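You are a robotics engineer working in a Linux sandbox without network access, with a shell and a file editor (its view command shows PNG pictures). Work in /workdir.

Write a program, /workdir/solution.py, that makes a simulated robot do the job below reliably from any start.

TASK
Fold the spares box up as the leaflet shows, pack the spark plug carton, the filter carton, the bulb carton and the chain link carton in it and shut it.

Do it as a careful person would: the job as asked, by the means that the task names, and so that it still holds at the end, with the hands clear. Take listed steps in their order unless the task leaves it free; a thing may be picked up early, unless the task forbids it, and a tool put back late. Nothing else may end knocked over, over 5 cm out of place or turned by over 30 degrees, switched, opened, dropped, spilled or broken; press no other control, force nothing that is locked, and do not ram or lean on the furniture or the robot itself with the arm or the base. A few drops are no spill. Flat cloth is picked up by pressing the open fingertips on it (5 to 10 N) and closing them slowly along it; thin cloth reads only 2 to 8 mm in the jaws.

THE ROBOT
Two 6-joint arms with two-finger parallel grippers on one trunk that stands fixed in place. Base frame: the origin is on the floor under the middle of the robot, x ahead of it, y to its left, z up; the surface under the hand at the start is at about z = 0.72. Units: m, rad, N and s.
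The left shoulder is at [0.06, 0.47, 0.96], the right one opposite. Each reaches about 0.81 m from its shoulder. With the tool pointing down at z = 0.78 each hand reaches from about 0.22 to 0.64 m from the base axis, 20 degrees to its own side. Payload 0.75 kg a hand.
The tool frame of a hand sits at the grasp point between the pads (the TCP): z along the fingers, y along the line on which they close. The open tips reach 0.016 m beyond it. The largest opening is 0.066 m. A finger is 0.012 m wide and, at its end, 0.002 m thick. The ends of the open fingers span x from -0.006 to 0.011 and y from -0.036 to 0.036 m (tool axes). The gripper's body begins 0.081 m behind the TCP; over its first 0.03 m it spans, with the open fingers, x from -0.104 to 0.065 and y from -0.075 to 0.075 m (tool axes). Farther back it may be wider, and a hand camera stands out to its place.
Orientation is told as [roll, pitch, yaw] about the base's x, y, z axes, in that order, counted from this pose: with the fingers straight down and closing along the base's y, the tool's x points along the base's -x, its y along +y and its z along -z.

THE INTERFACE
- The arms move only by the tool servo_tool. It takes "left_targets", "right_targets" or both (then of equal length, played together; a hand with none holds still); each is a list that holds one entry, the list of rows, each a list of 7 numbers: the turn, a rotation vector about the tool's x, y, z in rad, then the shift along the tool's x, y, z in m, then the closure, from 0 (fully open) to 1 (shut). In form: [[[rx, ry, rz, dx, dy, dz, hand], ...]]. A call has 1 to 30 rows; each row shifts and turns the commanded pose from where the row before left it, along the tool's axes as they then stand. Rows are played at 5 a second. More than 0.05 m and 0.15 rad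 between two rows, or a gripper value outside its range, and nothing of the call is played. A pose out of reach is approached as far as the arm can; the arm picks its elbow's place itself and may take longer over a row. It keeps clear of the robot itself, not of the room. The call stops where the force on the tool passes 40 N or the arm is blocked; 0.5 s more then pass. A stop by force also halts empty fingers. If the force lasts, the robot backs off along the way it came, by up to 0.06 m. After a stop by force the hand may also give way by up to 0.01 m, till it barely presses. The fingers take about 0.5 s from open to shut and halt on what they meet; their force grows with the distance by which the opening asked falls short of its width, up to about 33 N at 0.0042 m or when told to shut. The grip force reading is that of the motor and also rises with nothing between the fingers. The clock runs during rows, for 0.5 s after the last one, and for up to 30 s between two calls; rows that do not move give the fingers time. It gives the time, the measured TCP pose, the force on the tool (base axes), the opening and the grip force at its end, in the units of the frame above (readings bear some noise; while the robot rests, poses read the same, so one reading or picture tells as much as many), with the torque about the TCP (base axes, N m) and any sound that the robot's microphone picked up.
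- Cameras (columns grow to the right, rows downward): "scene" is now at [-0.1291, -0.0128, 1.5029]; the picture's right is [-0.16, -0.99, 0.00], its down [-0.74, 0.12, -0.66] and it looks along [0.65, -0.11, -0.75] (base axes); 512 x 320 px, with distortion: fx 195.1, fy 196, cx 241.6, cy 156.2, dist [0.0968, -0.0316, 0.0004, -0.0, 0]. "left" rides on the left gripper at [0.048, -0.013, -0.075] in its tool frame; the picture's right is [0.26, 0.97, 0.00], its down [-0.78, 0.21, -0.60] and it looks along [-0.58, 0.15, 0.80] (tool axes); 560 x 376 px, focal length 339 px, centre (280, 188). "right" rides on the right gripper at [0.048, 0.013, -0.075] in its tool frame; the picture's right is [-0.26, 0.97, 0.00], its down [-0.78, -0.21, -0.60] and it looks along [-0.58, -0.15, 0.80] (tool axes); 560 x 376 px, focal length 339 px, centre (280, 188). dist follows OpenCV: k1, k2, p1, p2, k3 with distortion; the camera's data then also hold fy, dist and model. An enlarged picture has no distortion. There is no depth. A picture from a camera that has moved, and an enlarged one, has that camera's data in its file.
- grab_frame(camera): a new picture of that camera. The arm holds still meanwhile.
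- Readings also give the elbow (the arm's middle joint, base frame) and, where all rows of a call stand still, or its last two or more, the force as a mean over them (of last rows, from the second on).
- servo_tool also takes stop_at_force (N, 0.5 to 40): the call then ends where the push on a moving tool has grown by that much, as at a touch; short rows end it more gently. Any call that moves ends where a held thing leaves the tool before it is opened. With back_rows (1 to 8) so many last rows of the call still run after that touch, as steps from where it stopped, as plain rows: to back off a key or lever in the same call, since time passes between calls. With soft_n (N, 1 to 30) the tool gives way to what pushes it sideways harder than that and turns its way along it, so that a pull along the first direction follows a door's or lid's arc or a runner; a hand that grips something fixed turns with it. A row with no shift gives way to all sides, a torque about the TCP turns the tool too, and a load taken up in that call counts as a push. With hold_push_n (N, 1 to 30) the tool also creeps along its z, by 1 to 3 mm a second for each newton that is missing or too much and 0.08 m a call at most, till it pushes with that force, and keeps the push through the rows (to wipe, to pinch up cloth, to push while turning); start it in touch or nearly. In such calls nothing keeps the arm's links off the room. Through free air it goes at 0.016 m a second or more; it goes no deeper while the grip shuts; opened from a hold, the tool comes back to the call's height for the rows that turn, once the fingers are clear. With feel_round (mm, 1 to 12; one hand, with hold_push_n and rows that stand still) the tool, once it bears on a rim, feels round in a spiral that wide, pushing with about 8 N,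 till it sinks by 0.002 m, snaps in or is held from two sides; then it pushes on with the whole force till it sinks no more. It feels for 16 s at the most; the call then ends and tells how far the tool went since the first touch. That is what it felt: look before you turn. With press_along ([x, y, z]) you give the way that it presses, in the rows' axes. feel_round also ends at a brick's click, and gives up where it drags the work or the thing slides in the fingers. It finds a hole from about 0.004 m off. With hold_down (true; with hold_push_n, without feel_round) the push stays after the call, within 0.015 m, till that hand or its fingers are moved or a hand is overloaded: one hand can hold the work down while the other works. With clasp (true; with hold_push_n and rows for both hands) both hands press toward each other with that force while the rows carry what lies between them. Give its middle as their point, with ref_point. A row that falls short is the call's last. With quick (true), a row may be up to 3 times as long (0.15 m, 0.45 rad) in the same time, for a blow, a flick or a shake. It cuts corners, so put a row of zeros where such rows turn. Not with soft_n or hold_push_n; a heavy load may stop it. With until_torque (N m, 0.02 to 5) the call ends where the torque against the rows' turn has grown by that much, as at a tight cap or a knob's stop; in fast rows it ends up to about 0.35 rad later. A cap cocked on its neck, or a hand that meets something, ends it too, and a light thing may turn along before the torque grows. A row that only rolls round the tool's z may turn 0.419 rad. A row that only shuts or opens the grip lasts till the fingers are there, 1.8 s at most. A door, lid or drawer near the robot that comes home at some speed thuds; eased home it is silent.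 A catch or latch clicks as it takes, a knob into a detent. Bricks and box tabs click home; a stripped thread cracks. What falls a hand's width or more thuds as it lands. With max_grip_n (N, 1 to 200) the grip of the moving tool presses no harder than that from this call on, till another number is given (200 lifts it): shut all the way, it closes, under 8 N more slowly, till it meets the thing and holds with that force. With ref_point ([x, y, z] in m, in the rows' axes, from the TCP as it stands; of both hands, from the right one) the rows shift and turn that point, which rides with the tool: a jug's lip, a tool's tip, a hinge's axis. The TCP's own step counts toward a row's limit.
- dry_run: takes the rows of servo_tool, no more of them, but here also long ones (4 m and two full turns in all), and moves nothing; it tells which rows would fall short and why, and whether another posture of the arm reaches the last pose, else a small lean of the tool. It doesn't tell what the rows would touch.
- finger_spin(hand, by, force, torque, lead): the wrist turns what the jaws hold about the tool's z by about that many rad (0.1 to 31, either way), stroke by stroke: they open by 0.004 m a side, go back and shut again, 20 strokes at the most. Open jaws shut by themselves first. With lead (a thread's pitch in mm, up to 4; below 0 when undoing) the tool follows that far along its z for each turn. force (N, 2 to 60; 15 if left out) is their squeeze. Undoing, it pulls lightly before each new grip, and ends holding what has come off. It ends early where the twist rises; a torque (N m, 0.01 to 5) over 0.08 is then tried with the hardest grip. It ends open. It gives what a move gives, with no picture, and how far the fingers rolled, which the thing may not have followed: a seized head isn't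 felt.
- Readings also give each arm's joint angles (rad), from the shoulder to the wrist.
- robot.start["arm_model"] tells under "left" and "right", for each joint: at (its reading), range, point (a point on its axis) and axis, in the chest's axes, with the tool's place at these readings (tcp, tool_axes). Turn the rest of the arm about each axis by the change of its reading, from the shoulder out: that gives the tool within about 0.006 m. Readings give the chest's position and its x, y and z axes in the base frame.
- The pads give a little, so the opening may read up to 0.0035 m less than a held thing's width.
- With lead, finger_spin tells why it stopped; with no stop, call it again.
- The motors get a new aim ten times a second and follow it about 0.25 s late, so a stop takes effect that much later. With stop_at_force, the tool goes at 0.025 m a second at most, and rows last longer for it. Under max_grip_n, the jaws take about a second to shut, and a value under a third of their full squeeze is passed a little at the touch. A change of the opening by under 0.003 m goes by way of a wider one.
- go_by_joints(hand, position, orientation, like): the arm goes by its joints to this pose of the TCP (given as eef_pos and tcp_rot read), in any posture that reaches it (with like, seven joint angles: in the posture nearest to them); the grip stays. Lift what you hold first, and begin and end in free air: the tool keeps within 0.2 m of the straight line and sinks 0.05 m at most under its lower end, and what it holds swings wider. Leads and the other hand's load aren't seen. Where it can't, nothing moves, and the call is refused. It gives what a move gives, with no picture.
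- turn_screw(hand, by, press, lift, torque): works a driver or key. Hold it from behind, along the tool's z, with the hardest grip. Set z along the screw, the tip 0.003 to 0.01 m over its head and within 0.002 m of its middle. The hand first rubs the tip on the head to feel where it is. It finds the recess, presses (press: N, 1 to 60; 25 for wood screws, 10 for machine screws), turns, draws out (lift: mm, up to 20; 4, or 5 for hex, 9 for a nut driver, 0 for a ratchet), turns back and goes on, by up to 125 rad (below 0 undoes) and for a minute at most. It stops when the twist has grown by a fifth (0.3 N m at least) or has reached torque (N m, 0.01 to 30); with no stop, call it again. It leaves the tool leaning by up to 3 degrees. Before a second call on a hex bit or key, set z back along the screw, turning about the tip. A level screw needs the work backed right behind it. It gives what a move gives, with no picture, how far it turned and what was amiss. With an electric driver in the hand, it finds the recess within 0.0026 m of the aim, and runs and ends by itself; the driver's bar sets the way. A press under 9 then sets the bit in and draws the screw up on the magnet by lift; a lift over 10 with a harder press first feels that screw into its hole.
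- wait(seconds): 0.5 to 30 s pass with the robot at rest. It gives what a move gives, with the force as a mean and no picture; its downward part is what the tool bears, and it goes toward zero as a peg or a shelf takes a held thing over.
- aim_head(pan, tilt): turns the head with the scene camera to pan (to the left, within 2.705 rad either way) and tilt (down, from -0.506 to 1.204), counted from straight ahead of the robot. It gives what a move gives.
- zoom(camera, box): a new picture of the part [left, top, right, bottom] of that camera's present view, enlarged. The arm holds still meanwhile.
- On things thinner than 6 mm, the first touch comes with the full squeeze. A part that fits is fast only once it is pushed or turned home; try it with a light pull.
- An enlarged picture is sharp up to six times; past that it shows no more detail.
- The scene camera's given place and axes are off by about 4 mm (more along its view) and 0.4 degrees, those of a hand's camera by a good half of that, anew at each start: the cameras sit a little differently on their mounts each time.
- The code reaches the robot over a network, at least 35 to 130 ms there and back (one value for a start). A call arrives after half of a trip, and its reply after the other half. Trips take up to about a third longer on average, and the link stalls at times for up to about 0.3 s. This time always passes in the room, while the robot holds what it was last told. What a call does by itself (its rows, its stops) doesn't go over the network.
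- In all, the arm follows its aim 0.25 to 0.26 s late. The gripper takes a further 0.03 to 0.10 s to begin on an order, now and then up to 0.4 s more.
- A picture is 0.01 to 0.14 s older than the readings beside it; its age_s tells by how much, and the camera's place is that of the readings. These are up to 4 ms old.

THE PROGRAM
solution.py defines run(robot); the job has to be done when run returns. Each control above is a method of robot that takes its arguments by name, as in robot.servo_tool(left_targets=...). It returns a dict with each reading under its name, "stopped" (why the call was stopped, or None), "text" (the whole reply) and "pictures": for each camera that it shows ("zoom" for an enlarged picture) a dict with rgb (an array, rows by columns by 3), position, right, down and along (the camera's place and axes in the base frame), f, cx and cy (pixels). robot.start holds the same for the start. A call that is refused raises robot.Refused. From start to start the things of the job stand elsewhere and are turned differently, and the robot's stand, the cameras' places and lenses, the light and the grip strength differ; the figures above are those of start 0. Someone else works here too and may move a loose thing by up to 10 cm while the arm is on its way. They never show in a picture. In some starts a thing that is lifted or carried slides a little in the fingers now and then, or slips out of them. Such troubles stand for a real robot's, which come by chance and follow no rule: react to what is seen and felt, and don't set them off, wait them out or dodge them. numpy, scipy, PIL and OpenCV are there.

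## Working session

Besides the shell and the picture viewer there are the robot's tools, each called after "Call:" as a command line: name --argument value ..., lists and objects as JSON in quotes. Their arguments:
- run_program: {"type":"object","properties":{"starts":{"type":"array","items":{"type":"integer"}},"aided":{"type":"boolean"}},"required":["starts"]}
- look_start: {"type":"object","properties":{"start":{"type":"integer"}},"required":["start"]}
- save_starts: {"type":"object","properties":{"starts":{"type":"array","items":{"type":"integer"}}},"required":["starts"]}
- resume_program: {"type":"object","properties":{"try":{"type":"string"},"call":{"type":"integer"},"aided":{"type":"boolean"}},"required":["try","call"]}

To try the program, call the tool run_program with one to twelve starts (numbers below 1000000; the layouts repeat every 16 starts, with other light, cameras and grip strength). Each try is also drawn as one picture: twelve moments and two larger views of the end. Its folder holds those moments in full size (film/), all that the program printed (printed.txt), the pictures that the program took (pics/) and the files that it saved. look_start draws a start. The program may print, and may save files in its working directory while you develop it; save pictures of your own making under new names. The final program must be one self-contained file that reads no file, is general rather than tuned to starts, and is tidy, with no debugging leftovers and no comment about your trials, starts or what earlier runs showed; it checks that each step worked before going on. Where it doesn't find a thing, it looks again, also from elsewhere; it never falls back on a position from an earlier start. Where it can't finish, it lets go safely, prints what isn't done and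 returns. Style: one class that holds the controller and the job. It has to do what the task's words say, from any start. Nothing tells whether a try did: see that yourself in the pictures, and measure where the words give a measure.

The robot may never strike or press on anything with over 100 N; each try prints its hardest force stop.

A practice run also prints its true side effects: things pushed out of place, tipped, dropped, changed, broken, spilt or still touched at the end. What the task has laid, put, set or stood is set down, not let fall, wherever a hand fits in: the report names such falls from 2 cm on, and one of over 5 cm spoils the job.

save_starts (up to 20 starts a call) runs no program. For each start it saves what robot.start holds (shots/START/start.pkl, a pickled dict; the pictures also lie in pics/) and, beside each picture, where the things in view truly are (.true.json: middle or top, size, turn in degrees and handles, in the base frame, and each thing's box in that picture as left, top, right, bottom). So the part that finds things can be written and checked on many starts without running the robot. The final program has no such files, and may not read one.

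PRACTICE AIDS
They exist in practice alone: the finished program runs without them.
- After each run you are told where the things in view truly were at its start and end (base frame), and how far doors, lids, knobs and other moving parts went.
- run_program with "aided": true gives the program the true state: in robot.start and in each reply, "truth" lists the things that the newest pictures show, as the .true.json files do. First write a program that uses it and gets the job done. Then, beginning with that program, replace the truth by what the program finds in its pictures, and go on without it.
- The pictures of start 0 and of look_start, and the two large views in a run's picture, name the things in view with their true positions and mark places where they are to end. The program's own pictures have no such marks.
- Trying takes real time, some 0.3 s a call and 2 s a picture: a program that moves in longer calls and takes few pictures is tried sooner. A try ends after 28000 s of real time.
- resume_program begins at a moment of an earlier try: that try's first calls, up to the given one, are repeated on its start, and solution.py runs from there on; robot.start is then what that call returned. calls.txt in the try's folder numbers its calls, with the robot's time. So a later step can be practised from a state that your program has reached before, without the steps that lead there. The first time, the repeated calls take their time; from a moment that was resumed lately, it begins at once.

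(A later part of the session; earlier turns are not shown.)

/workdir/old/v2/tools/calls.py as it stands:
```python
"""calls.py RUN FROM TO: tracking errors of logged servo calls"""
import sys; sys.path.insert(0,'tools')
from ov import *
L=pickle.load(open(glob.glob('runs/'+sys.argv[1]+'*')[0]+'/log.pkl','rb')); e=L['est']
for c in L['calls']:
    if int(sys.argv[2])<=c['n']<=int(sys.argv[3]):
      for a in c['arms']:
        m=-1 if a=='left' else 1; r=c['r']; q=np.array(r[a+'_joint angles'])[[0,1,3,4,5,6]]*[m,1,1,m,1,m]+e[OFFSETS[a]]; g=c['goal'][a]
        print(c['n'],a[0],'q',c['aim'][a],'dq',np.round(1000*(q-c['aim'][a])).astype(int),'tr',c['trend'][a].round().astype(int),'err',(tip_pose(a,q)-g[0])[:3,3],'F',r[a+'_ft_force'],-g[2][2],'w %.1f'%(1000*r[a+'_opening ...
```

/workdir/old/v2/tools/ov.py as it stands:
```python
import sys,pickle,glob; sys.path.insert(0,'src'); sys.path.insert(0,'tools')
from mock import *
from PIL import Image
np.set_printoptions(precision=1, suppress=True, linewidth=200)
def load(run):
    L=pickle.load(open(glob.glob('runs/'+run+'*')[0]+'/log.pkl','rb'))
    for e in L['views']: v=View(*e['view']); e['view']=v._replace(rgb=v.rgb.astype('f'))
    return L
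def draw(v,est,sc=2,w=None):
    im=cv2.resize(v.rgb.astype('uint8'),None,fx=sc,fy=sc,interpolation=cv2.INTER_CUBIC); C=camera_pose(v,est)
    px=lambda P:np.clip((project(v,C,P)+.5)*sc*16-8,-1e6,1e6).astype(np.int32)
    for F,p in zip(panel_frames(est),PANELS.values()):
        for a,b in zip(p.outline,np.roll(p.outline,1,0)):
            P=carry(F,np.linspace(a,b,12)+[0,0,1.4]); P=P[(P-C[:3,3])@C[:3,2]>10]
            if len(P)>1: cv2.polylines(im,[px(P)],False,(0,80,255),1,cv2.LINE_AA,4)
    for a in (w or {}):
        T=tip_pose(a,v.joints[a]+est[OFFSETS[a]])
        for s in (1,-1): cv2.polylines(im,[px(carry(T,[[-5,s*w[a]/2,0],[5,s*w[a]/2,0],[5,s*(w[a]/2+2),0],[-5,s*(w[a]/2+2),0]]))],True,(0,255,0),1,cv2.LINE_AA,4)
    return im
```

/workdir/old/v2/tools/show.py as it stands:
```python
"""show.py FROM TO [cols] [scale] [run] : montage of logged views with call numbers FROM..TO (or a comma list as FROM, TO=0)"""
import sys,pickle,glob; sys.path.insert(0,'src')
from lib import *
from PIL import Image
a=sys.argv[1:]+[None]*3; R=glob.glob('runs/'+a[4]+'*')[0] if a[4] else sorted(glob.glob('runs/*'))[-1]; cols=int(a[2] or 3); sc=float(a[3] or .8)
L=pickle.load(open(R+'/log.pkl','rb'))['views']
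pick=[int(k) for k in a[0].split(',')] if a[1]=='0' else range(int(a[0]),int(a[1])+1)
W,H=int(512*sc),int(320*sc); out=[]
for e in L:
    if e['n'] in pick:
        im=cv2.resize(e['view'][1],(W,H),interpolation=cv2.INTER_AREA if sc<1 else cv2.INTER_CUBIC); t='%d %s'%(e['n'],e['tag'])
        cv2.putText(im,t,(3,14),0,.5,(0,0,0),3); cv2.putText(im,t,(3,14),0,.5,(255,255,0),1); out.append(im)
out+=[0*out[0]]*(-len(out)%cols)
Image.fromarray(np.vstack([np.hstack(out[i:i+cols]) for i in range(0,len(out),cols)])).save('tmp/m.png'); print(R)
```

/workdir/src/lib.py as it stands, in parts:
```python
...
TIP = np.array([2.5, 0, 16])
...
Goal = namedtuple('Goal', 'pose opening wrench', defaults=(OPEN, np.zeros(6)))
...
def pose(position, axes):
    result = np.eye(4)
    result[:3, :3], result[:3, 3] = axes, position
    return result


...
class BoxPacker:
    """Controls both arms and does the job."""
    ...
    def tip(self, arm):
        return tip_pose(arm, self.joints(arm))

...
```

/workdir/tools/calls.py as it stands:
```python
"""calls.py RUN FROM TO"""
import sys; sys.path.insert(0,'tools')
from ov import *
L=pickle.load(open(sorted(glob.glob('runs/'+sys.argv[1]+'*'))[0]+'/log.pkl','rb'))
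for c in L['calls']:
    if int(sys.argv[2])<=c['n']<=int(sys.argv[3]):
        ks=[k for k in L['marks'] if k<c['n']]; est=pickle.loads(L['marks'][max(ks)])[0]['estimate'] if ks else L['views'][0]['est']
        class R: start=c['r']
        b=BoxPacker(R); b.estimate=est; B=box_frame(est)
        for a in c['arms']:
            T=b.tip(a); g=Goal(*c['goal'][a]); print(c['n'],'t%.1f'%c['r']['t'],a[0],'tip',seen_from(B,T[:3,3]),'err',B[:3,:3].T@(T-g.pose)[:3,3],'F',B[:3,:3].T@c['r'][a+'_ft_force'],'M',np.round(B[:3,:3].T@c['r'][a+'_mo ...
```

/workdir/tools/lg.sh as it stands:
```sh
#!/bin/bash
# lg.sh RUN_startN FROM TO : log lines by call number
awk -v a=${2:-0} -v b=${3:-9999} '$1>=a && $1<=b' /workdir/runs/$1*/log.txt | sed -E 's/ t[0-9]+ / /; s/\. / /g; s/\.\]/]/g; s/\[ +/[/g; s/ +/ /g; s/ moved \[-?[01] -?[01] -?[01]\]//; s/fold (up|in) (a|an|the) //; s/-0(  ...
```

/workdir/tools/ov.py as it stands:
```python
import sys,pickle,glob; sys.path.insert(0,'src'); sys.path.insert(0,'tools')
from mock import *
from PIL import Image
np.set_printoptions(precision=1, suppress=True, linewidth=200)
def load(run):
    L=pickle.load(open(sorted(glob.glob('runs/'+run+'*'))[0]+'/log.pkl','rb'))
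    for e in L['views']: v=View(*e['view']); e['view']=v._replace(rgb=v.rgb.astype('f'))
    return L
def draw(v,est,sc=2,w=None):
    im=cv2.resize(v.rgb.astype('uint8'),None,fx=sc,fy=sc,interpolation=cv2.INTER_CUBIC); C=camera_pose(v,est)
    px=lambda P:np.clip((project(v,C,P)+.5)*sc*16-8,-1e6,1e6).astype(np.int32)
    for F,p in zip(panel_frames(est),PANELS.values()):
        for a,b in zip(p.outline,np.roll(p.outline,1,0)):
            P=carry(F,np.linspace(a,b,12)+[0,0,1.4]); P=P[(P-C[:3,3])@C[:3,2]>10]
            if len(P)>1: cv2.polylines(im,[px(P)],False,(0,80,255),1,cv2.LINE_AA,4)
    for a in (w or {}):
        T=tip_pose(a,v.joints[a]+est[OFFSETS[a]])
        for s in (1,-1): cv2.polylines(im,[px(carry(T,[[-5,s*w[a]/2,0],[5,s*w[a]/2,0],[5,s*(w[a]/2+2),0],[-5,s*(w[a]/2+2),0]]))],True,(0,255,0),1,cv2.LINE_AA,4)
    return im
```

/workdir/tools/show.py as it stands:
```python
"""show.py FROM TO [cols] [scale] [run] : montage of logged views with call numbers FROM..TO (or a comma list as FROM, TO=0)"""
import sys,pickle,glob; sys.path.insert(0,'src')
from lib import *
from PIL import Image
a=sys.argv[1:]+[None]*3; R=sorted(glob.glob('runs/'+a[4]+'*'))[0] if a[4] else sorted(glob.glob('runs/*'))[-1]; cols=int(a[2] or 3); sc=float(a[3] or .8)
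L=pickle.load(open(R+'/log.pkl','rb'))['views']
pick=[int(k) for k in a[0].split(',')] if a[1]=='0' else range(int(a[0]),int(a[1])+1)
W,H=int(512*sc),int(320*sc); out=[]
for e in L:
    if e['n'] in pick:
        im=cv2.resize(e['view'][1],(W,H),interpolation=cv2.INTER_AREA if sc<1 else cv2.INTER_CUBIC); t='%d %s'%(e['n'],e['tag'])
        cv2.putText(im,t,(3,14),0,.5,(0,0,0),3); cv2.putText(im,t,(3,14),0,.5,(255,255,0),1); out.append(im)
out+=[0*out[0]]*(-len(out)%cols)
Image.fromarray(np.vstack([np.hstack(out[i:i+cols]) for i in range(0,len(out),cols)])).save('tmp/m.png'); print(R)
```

```bash
cd /workdir && for s in 35 46 44 42 33 38; do echo == $s; tools/lg.sh 060_start$s 0 9999 170 | grep -E "wing|tuck|back wall|inner wall|an ear|ear " | cut -c1-150; done; python tools/show.py 369,370,371,372,373,379,394,395,400 0 3 1 060_start35
```

```text
== 35
116 ear [] [402 -284 104] moved [3 -6 0] fe-87 | q610 [1 1 -1] 
125 ear [] [403 -288 103] moved [0 -5 0] be-86 | q621 [1 1 0] 
134 ear [] [401 -281 103] moved [-3 6 0] s+74 fe+86 | q603 [1 0 -1] 
143 ear [] [402 -275 106] moved [0 6 4] be+82 | q638 [1 0 -1] 
175 fold the inner wall over [2.1, 10.3] [431 -294 235] moved [0 -2 0] fro90 rim79 inn100 s+89 fe+90 s-89 fe-90 | q632 [1 1 0] 
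185 crease the back wall [8.4] [429 -295 235] moved [-3 -2 0] bac10 | q538 [2 1 0] 
204 raise a wing [6.7, 2.1] [539 -301 101] moved [-3 1 1] w-71 | q685 [1 2 -1] 
212 wing [20.4] [541 -300 97] moved [1 -1 -3] w-93 | q688 [1 2 -1] 
222 raise a wing [7.3, 2.5] [540 -298 97] moved [-2 0 1] w+71 | q618 [0 2 0] 
231 wing [20.2] [549 -306 105] moved [9 -10 8] | q636 [0 2 0] 
239 wing [19.7] [557 -310 114] moved [8 -6 9] | q648 [0 1 0] 
257 wing [19.5] [313 -83 197] moved [0 2 3] w+96 | q844 [0 0 -1] 
266 tuck [2.3, 2.1] [315 -81 196] moved [2 2 0] tuc67 | q925 [0 0 0] 
277 raise the back wall [8.6] [317 -81 196] moved [2 0 0] bac38 | q871 [-1 1 -1] 
== 46
105 ear [] [419 -223 122] moved [5 -5 0] fe-85 | q665 [1 0 0] 
114 ear [] [414 -218 121] moved [-6 5 -1] s+70 fe+86 | q633 [0 1 0] 
123 ear [] [412 -212 125] moved [-2 5 4] s+73 be+83 | q645 [0 1 0] 
133 ear [] [413 -216 124] moved [1 -5 -1] be-84 | q765 [1 0 0] 
169 fold the inner wall over [1.8, 10.3] [354 -255 7] moved [-3 8 1] fro90 rim80 inn99 s+89 fe+90 s-89 fe-90 | q714 [1 0 -1] 
179 crease the back wall [8.3] [353 -254 7] moved [-2 1 1] bac10 | q608 [0 1 -1] 
198 raise a wing [1.8, 1.8] [523 -207 115] w-71 | q681 [-2 1 -1] 
206 wing [20.0] [524 -203 112] moved [3 3 -2] w-94 | q664 [-1 1 -1] 
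216 raise a wing [2.1, 1.8] [525 -195 113] moved [2 7 2] w+72 | q621 [-1 1 0] 
225 wing [20.0] [535 -204 118] moved [11 -10 5] | q625 [-1 2 0] 
233 wing [19.6] [543 -210 124] moved [9 -8 6] | q611 [0 2 -1] 
241 wing [20.2] [549 -214 127] moved [6 -6 4] | q613 [-1 2 0] 
249 wing [19.8] [560 -214 136] moved [12 -2 9] | q591 [0 2 -1] 
267 wing [20.0] [346 -61 187] moved [4 5 6] w+78 | q621 [0 0 -1] 
276 wing [20.0] [349 -57 191] moved [3 4 5] w+94 | q844 [-1 0 -1] 
285 tuck [4.8, 4.4] [353 -54 189] moved [5 3 -1] tuc61 | q880 [0 -1 0] 
296 raise the back wall [8.5] [353 -54 190] bac38 be+85 | q799 [0 0 0] 
== 44
127 ear [] [387 -384 101] moved [3 -7 -1] fe-86 | q628 [-2 0 0] 
136 ear [] [385 -388 101] moved [0 -4 0] be-87 | q650 [-2 -1 0] 
147 ear [] [385 -382 100] moved [2 7 -1] s+75 fe+87 | q612 [-2 0 0] 
156 ear [] [386 -374 103] moved [3 8 3] be+84 | q683 [-2 0 0] 
189 fold the inner wall over [1.9, 10.2] [438 -378 231] moved [3 -3 -1] fro90 rim81 inn98 s+90 fe+90 s-90 fe-90 | q689 [-2 0 1] 
199 crease the back wall [8.3] [436 -376 231] moved [0 2 -1] bac13 | q544 [-2 -1 0] 
214 FAILED raise a wing [0.0]
217 raise a wing [0.0] [291 -427 315] moved [-1 -5 2] | q574 [-2 1 1] 
226 raise a wing [1.9, 1.9] [288 -431 317] moved [-1 -5 1] w+71 | q607 [-1 0 0] 
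234 wing [20.2] [282 -426 322] moved [-5 5 5] | q254 [5 -8 9] be+6 w+-30
238 wing [] [282 -426 322] moved [-5 8 -9] | q484 [7 2 5] bac-7 be+10
246 wing [19.8] [281 -425 328] moved [-8 -1 1] w+95 w-9 | q297 [6 1 4] bac-6 be+12 w+-19 be--6
249 wing [] [281 -425 328] moved [-6 -1 -4] w-1 | q461 [2 4 1] bac-10 tuc36 be+8 w+-7
270 raise a wing [5.1, 4.2] [587 -406 428] moved [2 5 0] tuc1 w-68 | q641 [-3 -2 0] tuc11 w+-7
278 wing [21.1] [587 -410 432] moved [3 -2 4] | q623 [-3 -2 0] tuc11
286 wing [20.2] [594 -406 427] moved [10 6 -5] tuc11 | q501 [-4 -2 0] 
294 wing [20.2] [600 -408 422] moved [10 0 -5] tuc1 w-85 | q480 [-3 -1 0] tuc10
302 wing [16.6] [603 -411 418] moved [6 -2 -4] w-92 | q505 [-3 -2 0] tuc9
312 tuck [4.5, 3.8] [605 -408 419] moved [5 5 1] tuc62 | q623 [-4 -2 0] 
333 raise the back wall [8.3] [437 -336 393] bac38 be+87 w+93 | q693 [-2 -1 0] 
== 42
132 ear [] [428 -256 108] moved [3 -5 -2] be-86 | q663 [-1 1 1] 
141 ear [] [432 -261 107] moved [5 -6 -2] fe-86 | q682 [0 0 1] 
150 ear [] [429 -254 106] moved [-3 7 -2] s+71 fe+83 | q596 [0 1 0] 
159 ear [] [429 -247 109] moved [0 6 3] s+77 be+84 | q638 [0 0 0] 
192 fold the inner wall over [1.9, 9.0] [426 -204 34] moved [-10 -1 1] fro90 rim77 inn102 s+89 fe+90 s-89 fe-90 | q681 [0 1 0] 
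202 crease the back wall [8.4] [427 -205 34] moved [1 -2 0] bac12 | q627 [-1 1 1] 
221 raise a wing [2.1, 1.9] [526 -229 115] moved [2 1 -1] w-71 | q684 [-1 0 1] 
229 wing [19.9] [529 -227 111] moved [4 2 -5] w-83 | q700 [-2 0 0] 
237 wing [19.7] [533 -226 107] moved [6 1 -4] w-92 | q673 [-2 0 0] 
247 raise a wing [2.1, 1.9] [533 -222 108] moved [2 4 1] w+72 | q637 [-1 1 0] 
256 wing [19.9] [541 -231 113] moved [9 -10 5] | q639 [-2 0 0] 
264 wing [19.3] [549 -237 120] moved [10 -6 7] | q665 [-1 1 0] 
283 wing [19.5] [355 -63 188] moved [9 5 5] w+72 | q616 [-1 0 0] 
292 wing [19.1] [363 -56 194] moved [9 7 6] | q806 [-1 0 0] 
301 wing [19.3] [368 -44 203] moved [6 12 9] w+75 | q636 [0 0 0] 
309 wing [19.7] [371 -42 204] moved [3 2 1] w+98 | q692 [-1 0 0] 
319 tuck [4.8, 1.9] [369 -41 204] rim80 tuc66 | q869 [0 0 0] 
329 raise the back wall [8.4] [369 -42 204] rim77 bac38 | q916 [-1 1 1] 
== 33
96 ear [] [420 -316 106] moved [2 -6 -1] fe-86 | q647 [1 1 1] 
106 ear [] [423 -320 106] moved [2 -5 -1] s-74 be-83 | q641 [1 1 0] 
119 ear [] [418 -313 103] moved [-6 6 -3] s+76 fe+85 | q606 [1 1 1] 
128 ear [] [419 -305 106] moved [0 7 2] be+86 | q627 [1 1 0] 
180 fold the inner wall over [1.8, 10.8] [455 -257 212] moved [-2 -5 0] fro90 rim80 inn99 s+89 fe+90 s-89 fe-90 | q637 [0 1 0] 
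200 crease the back wall [8.5] [499 -321 86] moved [-5 -2 -1] bac11 | q645 [1 1 1] 
208 FAILED raise a wing [6.2, 10.1]
211 raise a wing [6.2, 10.1] [505 -329 91] moved [5 -9 4] w+42 | q568 [0 2 0] 
220 raise a wing [2.1, 2.1] [506 -325 90] moved [1 2 -1] w-71 | q684 [0 1 1] 
228 wing [20.0] [508 -324 88] moved [2 0 -3] w-97 | q699 [0 2 0] 
238 raise a wing [1.8, 1.8] [508 -316 89] moved [0 6 0] w+71 | q610 [0 2 0] 
248 wing [19.1] [511 -325 93] moved [3 -11 4] | q635 [1 2 0] 
257 wing [20.0] [520 -335 100] moved [8 -12 7] | q625 [0 3 1] 
265 wing [20.0] [525 -343 104] moved [5 -11 3] | q669 [0 2 1] 
273 wing [19.6] [530 -344 110] moved [5 -3 5] w+76 | q670 [0 3 1] 
281 wing [20.7] [533 -343 112] moved [3 -2 1] w+92 | q685 [-1 2 1] 
301 crease the back wall [8.5] [308 -156 220] moved [-3 0 0] bac15 | q640 [1 0 0] 
310 tuck [5.3, 1.8] [310 -153 219] moved [1 3 -1] tuc67 | q683 [1 0 0] lid7 w+6
320 raise the back wall [8.5] [307 -153 218] moved [-4 0 -1] bac39 | q743 [0 0 0] 
== 38
113 ear [] [483 -323 125] moved [5 -5 -2] s-73 be-83 | q668 [0 1 1] 
123 ear [] [485 -319 125] moved [2 3 -1] fe+87 | q705 [0 1 1] 
132 ear [] [487 -328 128] moved [2 -10 2] fe-83 | q630 [1 1 1] 
141 ear [] [485 -325 129] moved [-3 2 0] be+86 | q686 [0 1 1] 
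173 fold the inner wall over [1.8, 10.4] [479 -318 217] moved [1 -7 -1] fro90 rim80 inn99 s+89 fe+90 s-89 fe-90 | q619 [0 2 1] 
192 crease the back wall [8.3] [513 -255 92] moved [2 -3 0] bac10 | q671 [1 1 0] 
201 raise a wing [2.1, 1.8] [514 -257 91] moved [0 -3 -1] w-71 | q668 [-1 1 0] 
210 wing [20.0] [520 -259 83] moved [7 -3 -8] w-75 | q534 [-1 1 0] 
228 wing [20.0] [615 -215 142] moved [0 2 -4] w-90 | q755 [0 1 0] 
237 raise a wing [2.1, 1.8] [617 -216 142] moved [2 -2 0] w+71 | q614 [0 0 0] 
246 wing [19.2] [620 -217 143] moved [3 -1 1] w+100 | q633 [-1 1 0] 
257 tuck [5.2, 1.8] [624 -217 141] moved [5 -1 -2] tuc66 | q717 [0 1 0] 
265 wing [20.3] [622 -214 139] moved [-2 2 -2] | q727 [0 0 0] 
285 raise the back wall [8.3] [473 -289 49] moved [-1 -4 0] bac37 w+99 w-90 | q625 [1 1 0] 
runs/060_start35
```

View /workdir/tmp/m.png

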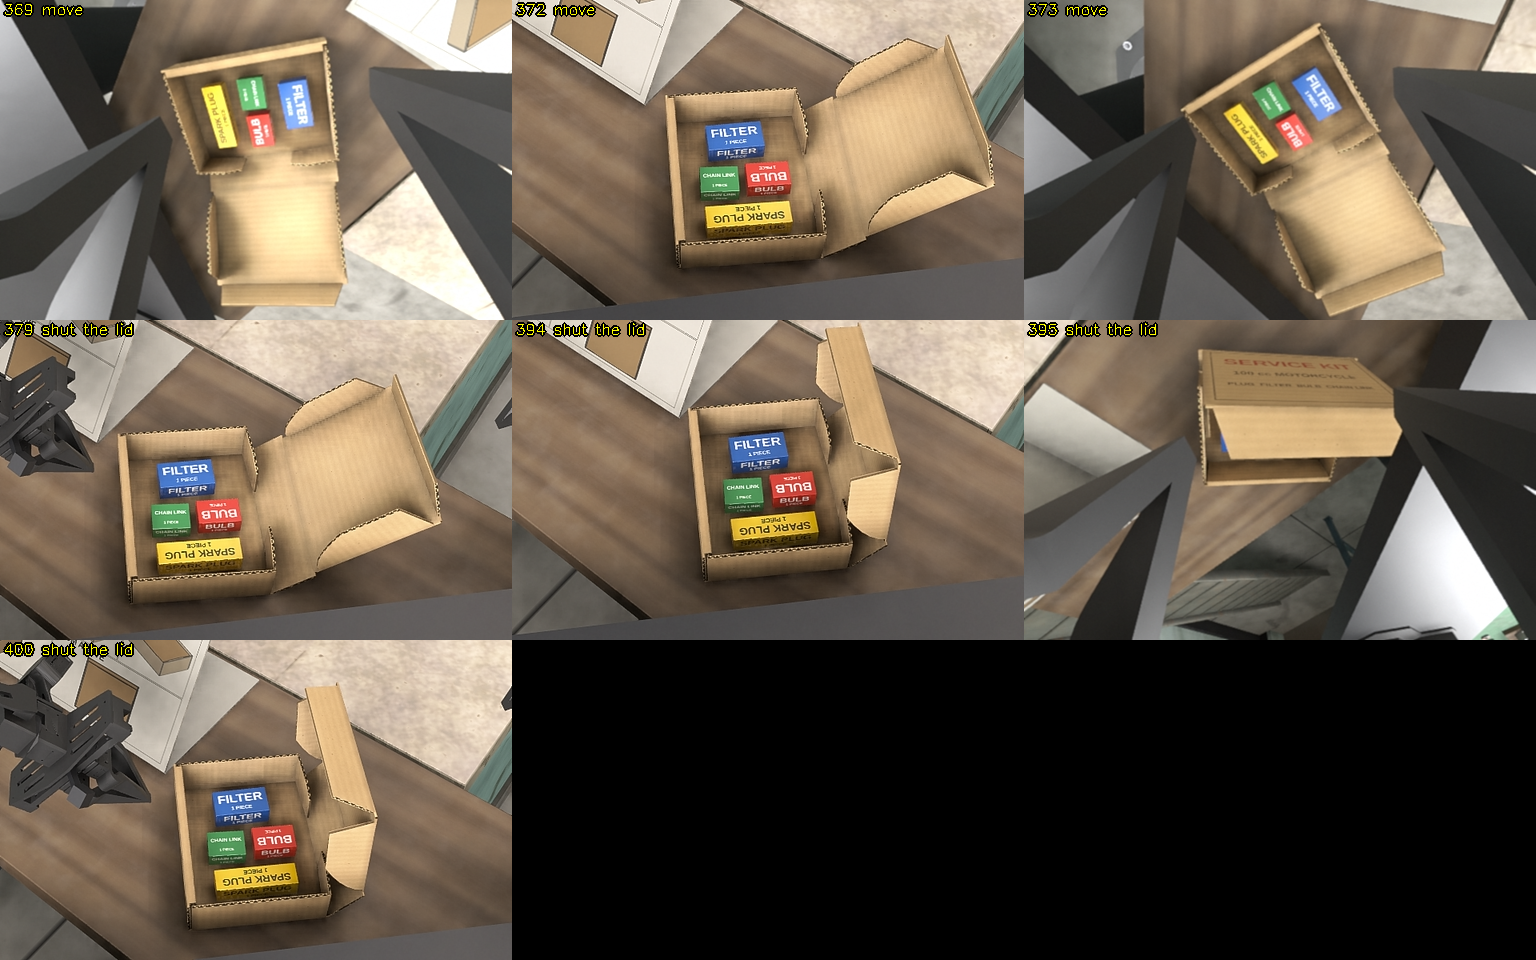

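```bash
cd /workdir && python tools/calls.py 060_start46 199 204; python tools/calls.py 060_start46 217 232;  python tools/calls.py 060_start46 260 275; python tools/show.py 215,216,219,224,225,227 0 3 1 060_start46
```

```text
199 t623.6 r tip [-79.9 199.4 124.9] err [-0.8  0.4  0.1] F [-1.3 -0.5  2. ] M [0.5 0.4 0.8] w 65.8/66 g 0 
201 t626.7 r tip [-69.3 201.9   6. ] err [-0.2  2.9 -0.8] F [-1.2  2.7  5.2] M [ 0.8 -1.3  1. ] w 65.8/66 g 0 
202 t630.2 r tip [-47.6 201.3   5.6] err [-1.9  2.3 -0.3] F [-0.3 -2.8  4.9] M [ 0.4  1.9 -0.2] w 20.0/20 g 3 
203 t644.4 r tip [-77.2 198.2 124.8] err [ 2.  -0.8 -0. ] F [ 0.9  0.7 -2.6] M [-0.6  0.5 -0.4] w 65.8/66 g 0 
204 t647.6 r tip [-109.8  202.   289.5] err [1.3 0.2 1.5] F [ 0.8 -0.4 -3.3] M [-0.9  0.3 -0.6] w 65.8/66 g 0 
217 t699.9 r tip [ 85.4 135.  171.2] err [0.5 1.2 0.9] F [ 1.2 -6.8 -0.7] M [ 0.9 -0.2 -0.9] w 65.8/66 g 0 
218 t703.0 r tip [ 79.5 199.8 127.5] err [0.4 0.8 2.6] F [ 2.1 -5.9 -1.7] M [ 0.9  1.1 -0.1] w 65.8/66 g 0 
220 t706.2 r tip [ 69.3 203.    6.2] err [ 0.2  4.  -0.6] F [0.2 2.6 2.9] M [ 0.6  0.4 -0.5] w 65.8/66 g 0 
221 t709.7 r tip [ 50.  204.3   4.7] err [ 4.2  5.3 -1.2] F [2.  2.  2.6] M [ 0.8 -1.1  0.6] w 20.0/20 g 2 
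222 t723.9 r tip [ 80.1 201.7 125. ] err [1.  2.7 0.2] F [-0.4 -0.6 -3.4] M [-0.3 -0.3  0.5] w 65.8/66 g 0 
223 t727.8 r tip [-84.2 194.5 271.2] err [1.  0.3 2.6] F [ 0.7 -0.3 -4.1] M [-0.7 -0.1 -0.7] w 65.8/66 g 0 
226 t736.1 r tip [ 79.5 201.3 127.2] err [0.4 2.3 2.4] F [-0.5 -0.5  2.3] M [0.9 0.1 1.2] w 65.8/66 g 0 
228 t739.4 r tip [ 70.6 200.7   8.2] err [1.5 1.7 1.3] F [0.7 0.9 3.3] M [ 0.6  0.5 -0.4] w 65.8/66 g 0 
229 t743.5 r tip [ 49.5 203.8   5.5] err [ 3.8  4.8 -0.4] F [ 1.5 -1.1  2.9] M [ 0.5 -0.3  0.6] w 19.6/20 g 0 
230 t757.4 r tip [ 81.5 201.3 126.7] err [2.4 2.3 1.8] F [ 0.3  0.5 -3.8] M [-0.4 -0.7  0.5] w 65.8/66 g 0 
231 t761.1 r tip [-79.3 205.7 270.6] err [ 2.  -0.3  2. ] F [ 0.6 -0.3 -3.3] M [-0.9 -0.3 -1.2] w 65.8/66 g 0 
260 t870.2 r tip [ 78.7 197.7 127.1] err [-0.4 -1.3  2.2] F [-3.2 -4.5 -2. ] M [ 0.7 -0.1 -0.2] w 66.0/66 g 0 
262 t873.4 r tip [ 70.1 197.9   8.2] err [ 1.  -1.1  1.3] F [2.5 2.3 2.6] M [ 0.4 -0.  -0.2] w 66.0/66 g 0 
263 t877.5 r tip [ 50.  198.4   4.9] err [ 4.2 -0.6 -1. ] F [-0.3  0.2  4.2] M [-0.3 -1.1  0.9] w 20.0/20 g 2 
264 t891.6 r tip [ 79.7 196.  126.8] err [ 0.6 -3.   2. ] F [ 1.3 -0.2 -3. ] M [-0.8  0.   0.4] w 66.0/66 g 0 
265 t894.4 r tip [-63.4  96.3 273.5] err [ 1.5 -1.3  1.1] F [ 5.5  4.1 -1.8] M [-0.2  0.9  0.8] w 66.0/66 g 0 
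268 t905.1 r tip [ 46.7 172.  154.7] err [ 0.3 -1.7  2.1] F [-5.1 -2.4 -0.5] M [ 0.8 -0.7 -1. ] w 66.0/66 g 0 
269 t908.5 r tip [ 78.  196.8 127.1] err [-1.1 -2.2  2.3] F [-4.1 -2.2  0.7] M [-0.2  0.1 -1. ] w 66.0/66 g 0 
271 t911.4 r tip [ 69.6 197.5   7. ] err [ 0.4 -1.5  0.1] F [2.3 1.4 2.2] M [ 0.5 -0.3 -0.3] w 66.0/66 g 0 
272 t915.4 r tip [ 51.5 196.9   5. ] err [ 5.7 -2.1 -0.9] F [-0.3 -1.   6.6] M [ 0.4 -1.9 -0.2] w 20.0/20 g 3 
273 t929.4 r tip [ 80.9 197.  126.9] err [ 1.8 -2.   2. ] F [-0.1  0.2 -3.2] M [-1.   0.4  0.4] w 66.0/66 g 0 
274 t931.1 r tip [ 45.4 291.4 266.4] err [ 1.4 -2.4  0. ] F [ 0.2 -0.  -3.3] M [-0.7  0.2 -0.6] w 66.0/66 g 0 
runs/060_start46
```

View /workdir/tmp/m.png

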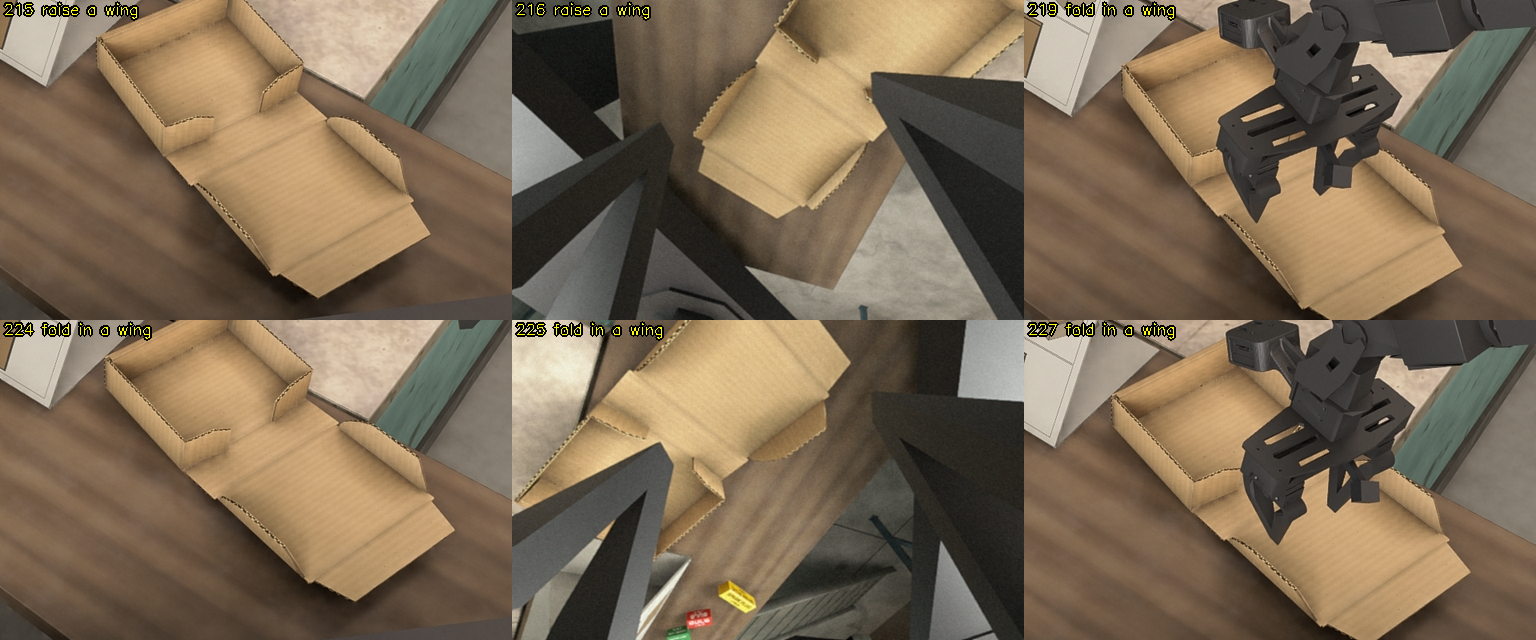

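```bash
cd /workdir && python tools/calls.py 060_start46 107 113; cat > tmp/q.py <<'E'
import sys; sys.path.insert(0,'tools')
from ov import *
L=pickle.load(open('runs/060_start46/log.pkl','rb'))
for c in L['calls']:
    if c['n'] in (109,110,111,202,221,229,263,272):
        g=Goal(*c['goal']['right']); sent=c['sent']['right']@pose(TIP,np.eye(3))
        class R: start=c['r']
        b=BoxPacker(R)
        print(c['n'],g.wrench,'sent-read',sent[:3,3]-b.tip('right')[:3,3],'tip',b.tip('right')[:3,3],'trend',c['trend']['right'],'F',c['r']['right_ft_force']); print(c['r']['text'][:400].replace('\n',' | ') if c['n']==221 else '')
E
python tmp/q.py; grep -n "^221\|^ *221" runs/060_start46/calls.txt | cut -c1-300
```

```text
108 t285.4 r tip [ 90.5 -53.8  18. ] err [ 3.3 -0.1  1.7] F [-0.8  2.5  2.2] M [0.6 0.4 0.1] w 65.8/66 g 0 
109 t287.2 r tip [ 88.9 -54.1   5. ] err [ 1.7 -0.4 -0.8] F [-1.3  1.9 13.8] M [1.6 3.5 1.5] w 65.3/66 g 0 
110 t292.7 r tip [ 60.4 -32.7   0.9] err [-1.1 -0.6 -1.2] F [-1.7  3.2 10.9] M [-5.3  3.2  2.6] w 6.0/4 g 14 
111 t306.3 r tip [ 54.6 -61.2 110. ] err [ 2.6  0.8 -2.3] F [ 0.5 -1.3 -3. ] M [-0.7 -0.  -0.5] w 66.0/66 g 0 
112 t308.3 r tip [-38.2 -18.8 286.3] err [ 0.5  1.1 -2.4] F [ 1.  -0.6 -2.7] M [-0.3 -0.7 -0.7] w 66.0/66 g 0 
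109 [   0.     0.   -24.   772.5 -165.9    0. ] sent-read [-6.2 -3.1 -9.6] tip [ 419.8 -124.1  725.8] trend [ 1.   1.  -0.3  0.1 -1.   1. ] F [-0.9, -2.1, 13.8]

110 [  0.    0.  -24.  -22.4 -42.4   0. ] sent-read [-4.6  0.1 -5. ] tip [ 414.1 -159.1  721.7] trend [ 1.   0.7 -1.   1.   1.   1. ] F [-1.9, -3.1, 10.9]

111 [0. 0. 0. 0. 0. 0.] sent-read [ 9.5  3.3 22.5] tip [ 441.5 -149.6  830.6] trend [-1. -1. -1.  1.  1. -1.] F [0.8, 1.1, -3.0]

202 [   0.     0.   -22.  -190.1  -84.3    0. ] sent-read [0.6 3.  1.2] tip [ 354.9 -335.8  727.2] trend [-1. -1.  1.  1. -1. -1.] F [2.7, 0.9, 4.9]

221 [  0.    0.  -22.  192.5  78.5   0. ] sent-read [10.2  0.3  4. ] tip [ 311.6 -227.1  725.4] trend [ 1. -1. -1. -1. -1.  1.] F [-2.6, 1.1, 2.6]
t: 709.7 | left_eef_pos: [0.3291, 0.4023, 1.0182] | left_tcp_rot: [0.0, -0.009, 0.005] | left_ft_force: [0.3, 0.6, 0.3] | left_mean force: [0.19, 0.1, -0.01] | left_moment: [0.0, 0.01, -0.01] | left_opening: 0.066 | left_gripper_force: 0.1 | left_joint angles: [0.248, -0.262, 0.0, 1.991, -0.002, 1.405, 0.253] | left_elbow: [0.04, 0.475, 1.265] | right_eef_pos: [0.3157, -0.2292, 0.7409] | right_tcp_rot: [0.26, 0.026, 0.
229 [  0.    0.  -22.  184.1  96.6   0. ] sent-read [ 5.1 -2.1  1.2] tip [ 326.  -255.4  726.3] trend [ 1. -1.  1. -1. -1.  1.] F [0.3, 1.9, 2.9]

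263 [  0.    0.  -22.   -1.6 207.9   0. ] sent-read [ 5.2 -0.3  1.8] tip [ 290.2 -268.5  726.4] trend [ 1. -1.  1. -1. -1.  1.] F [0.3, -0.2, 4.2]

272 [  0.    0.  -22.  -21.5 206.8   0. ] sent-read [ 7.1 -0.4  1.9] tip [ 311.3 -266.1  726.6] trend [ 1. -1.  1. -1. -1.  1.] F [0.2, 1.0, 6.6]

221:221 709.7 s servo_tool
```

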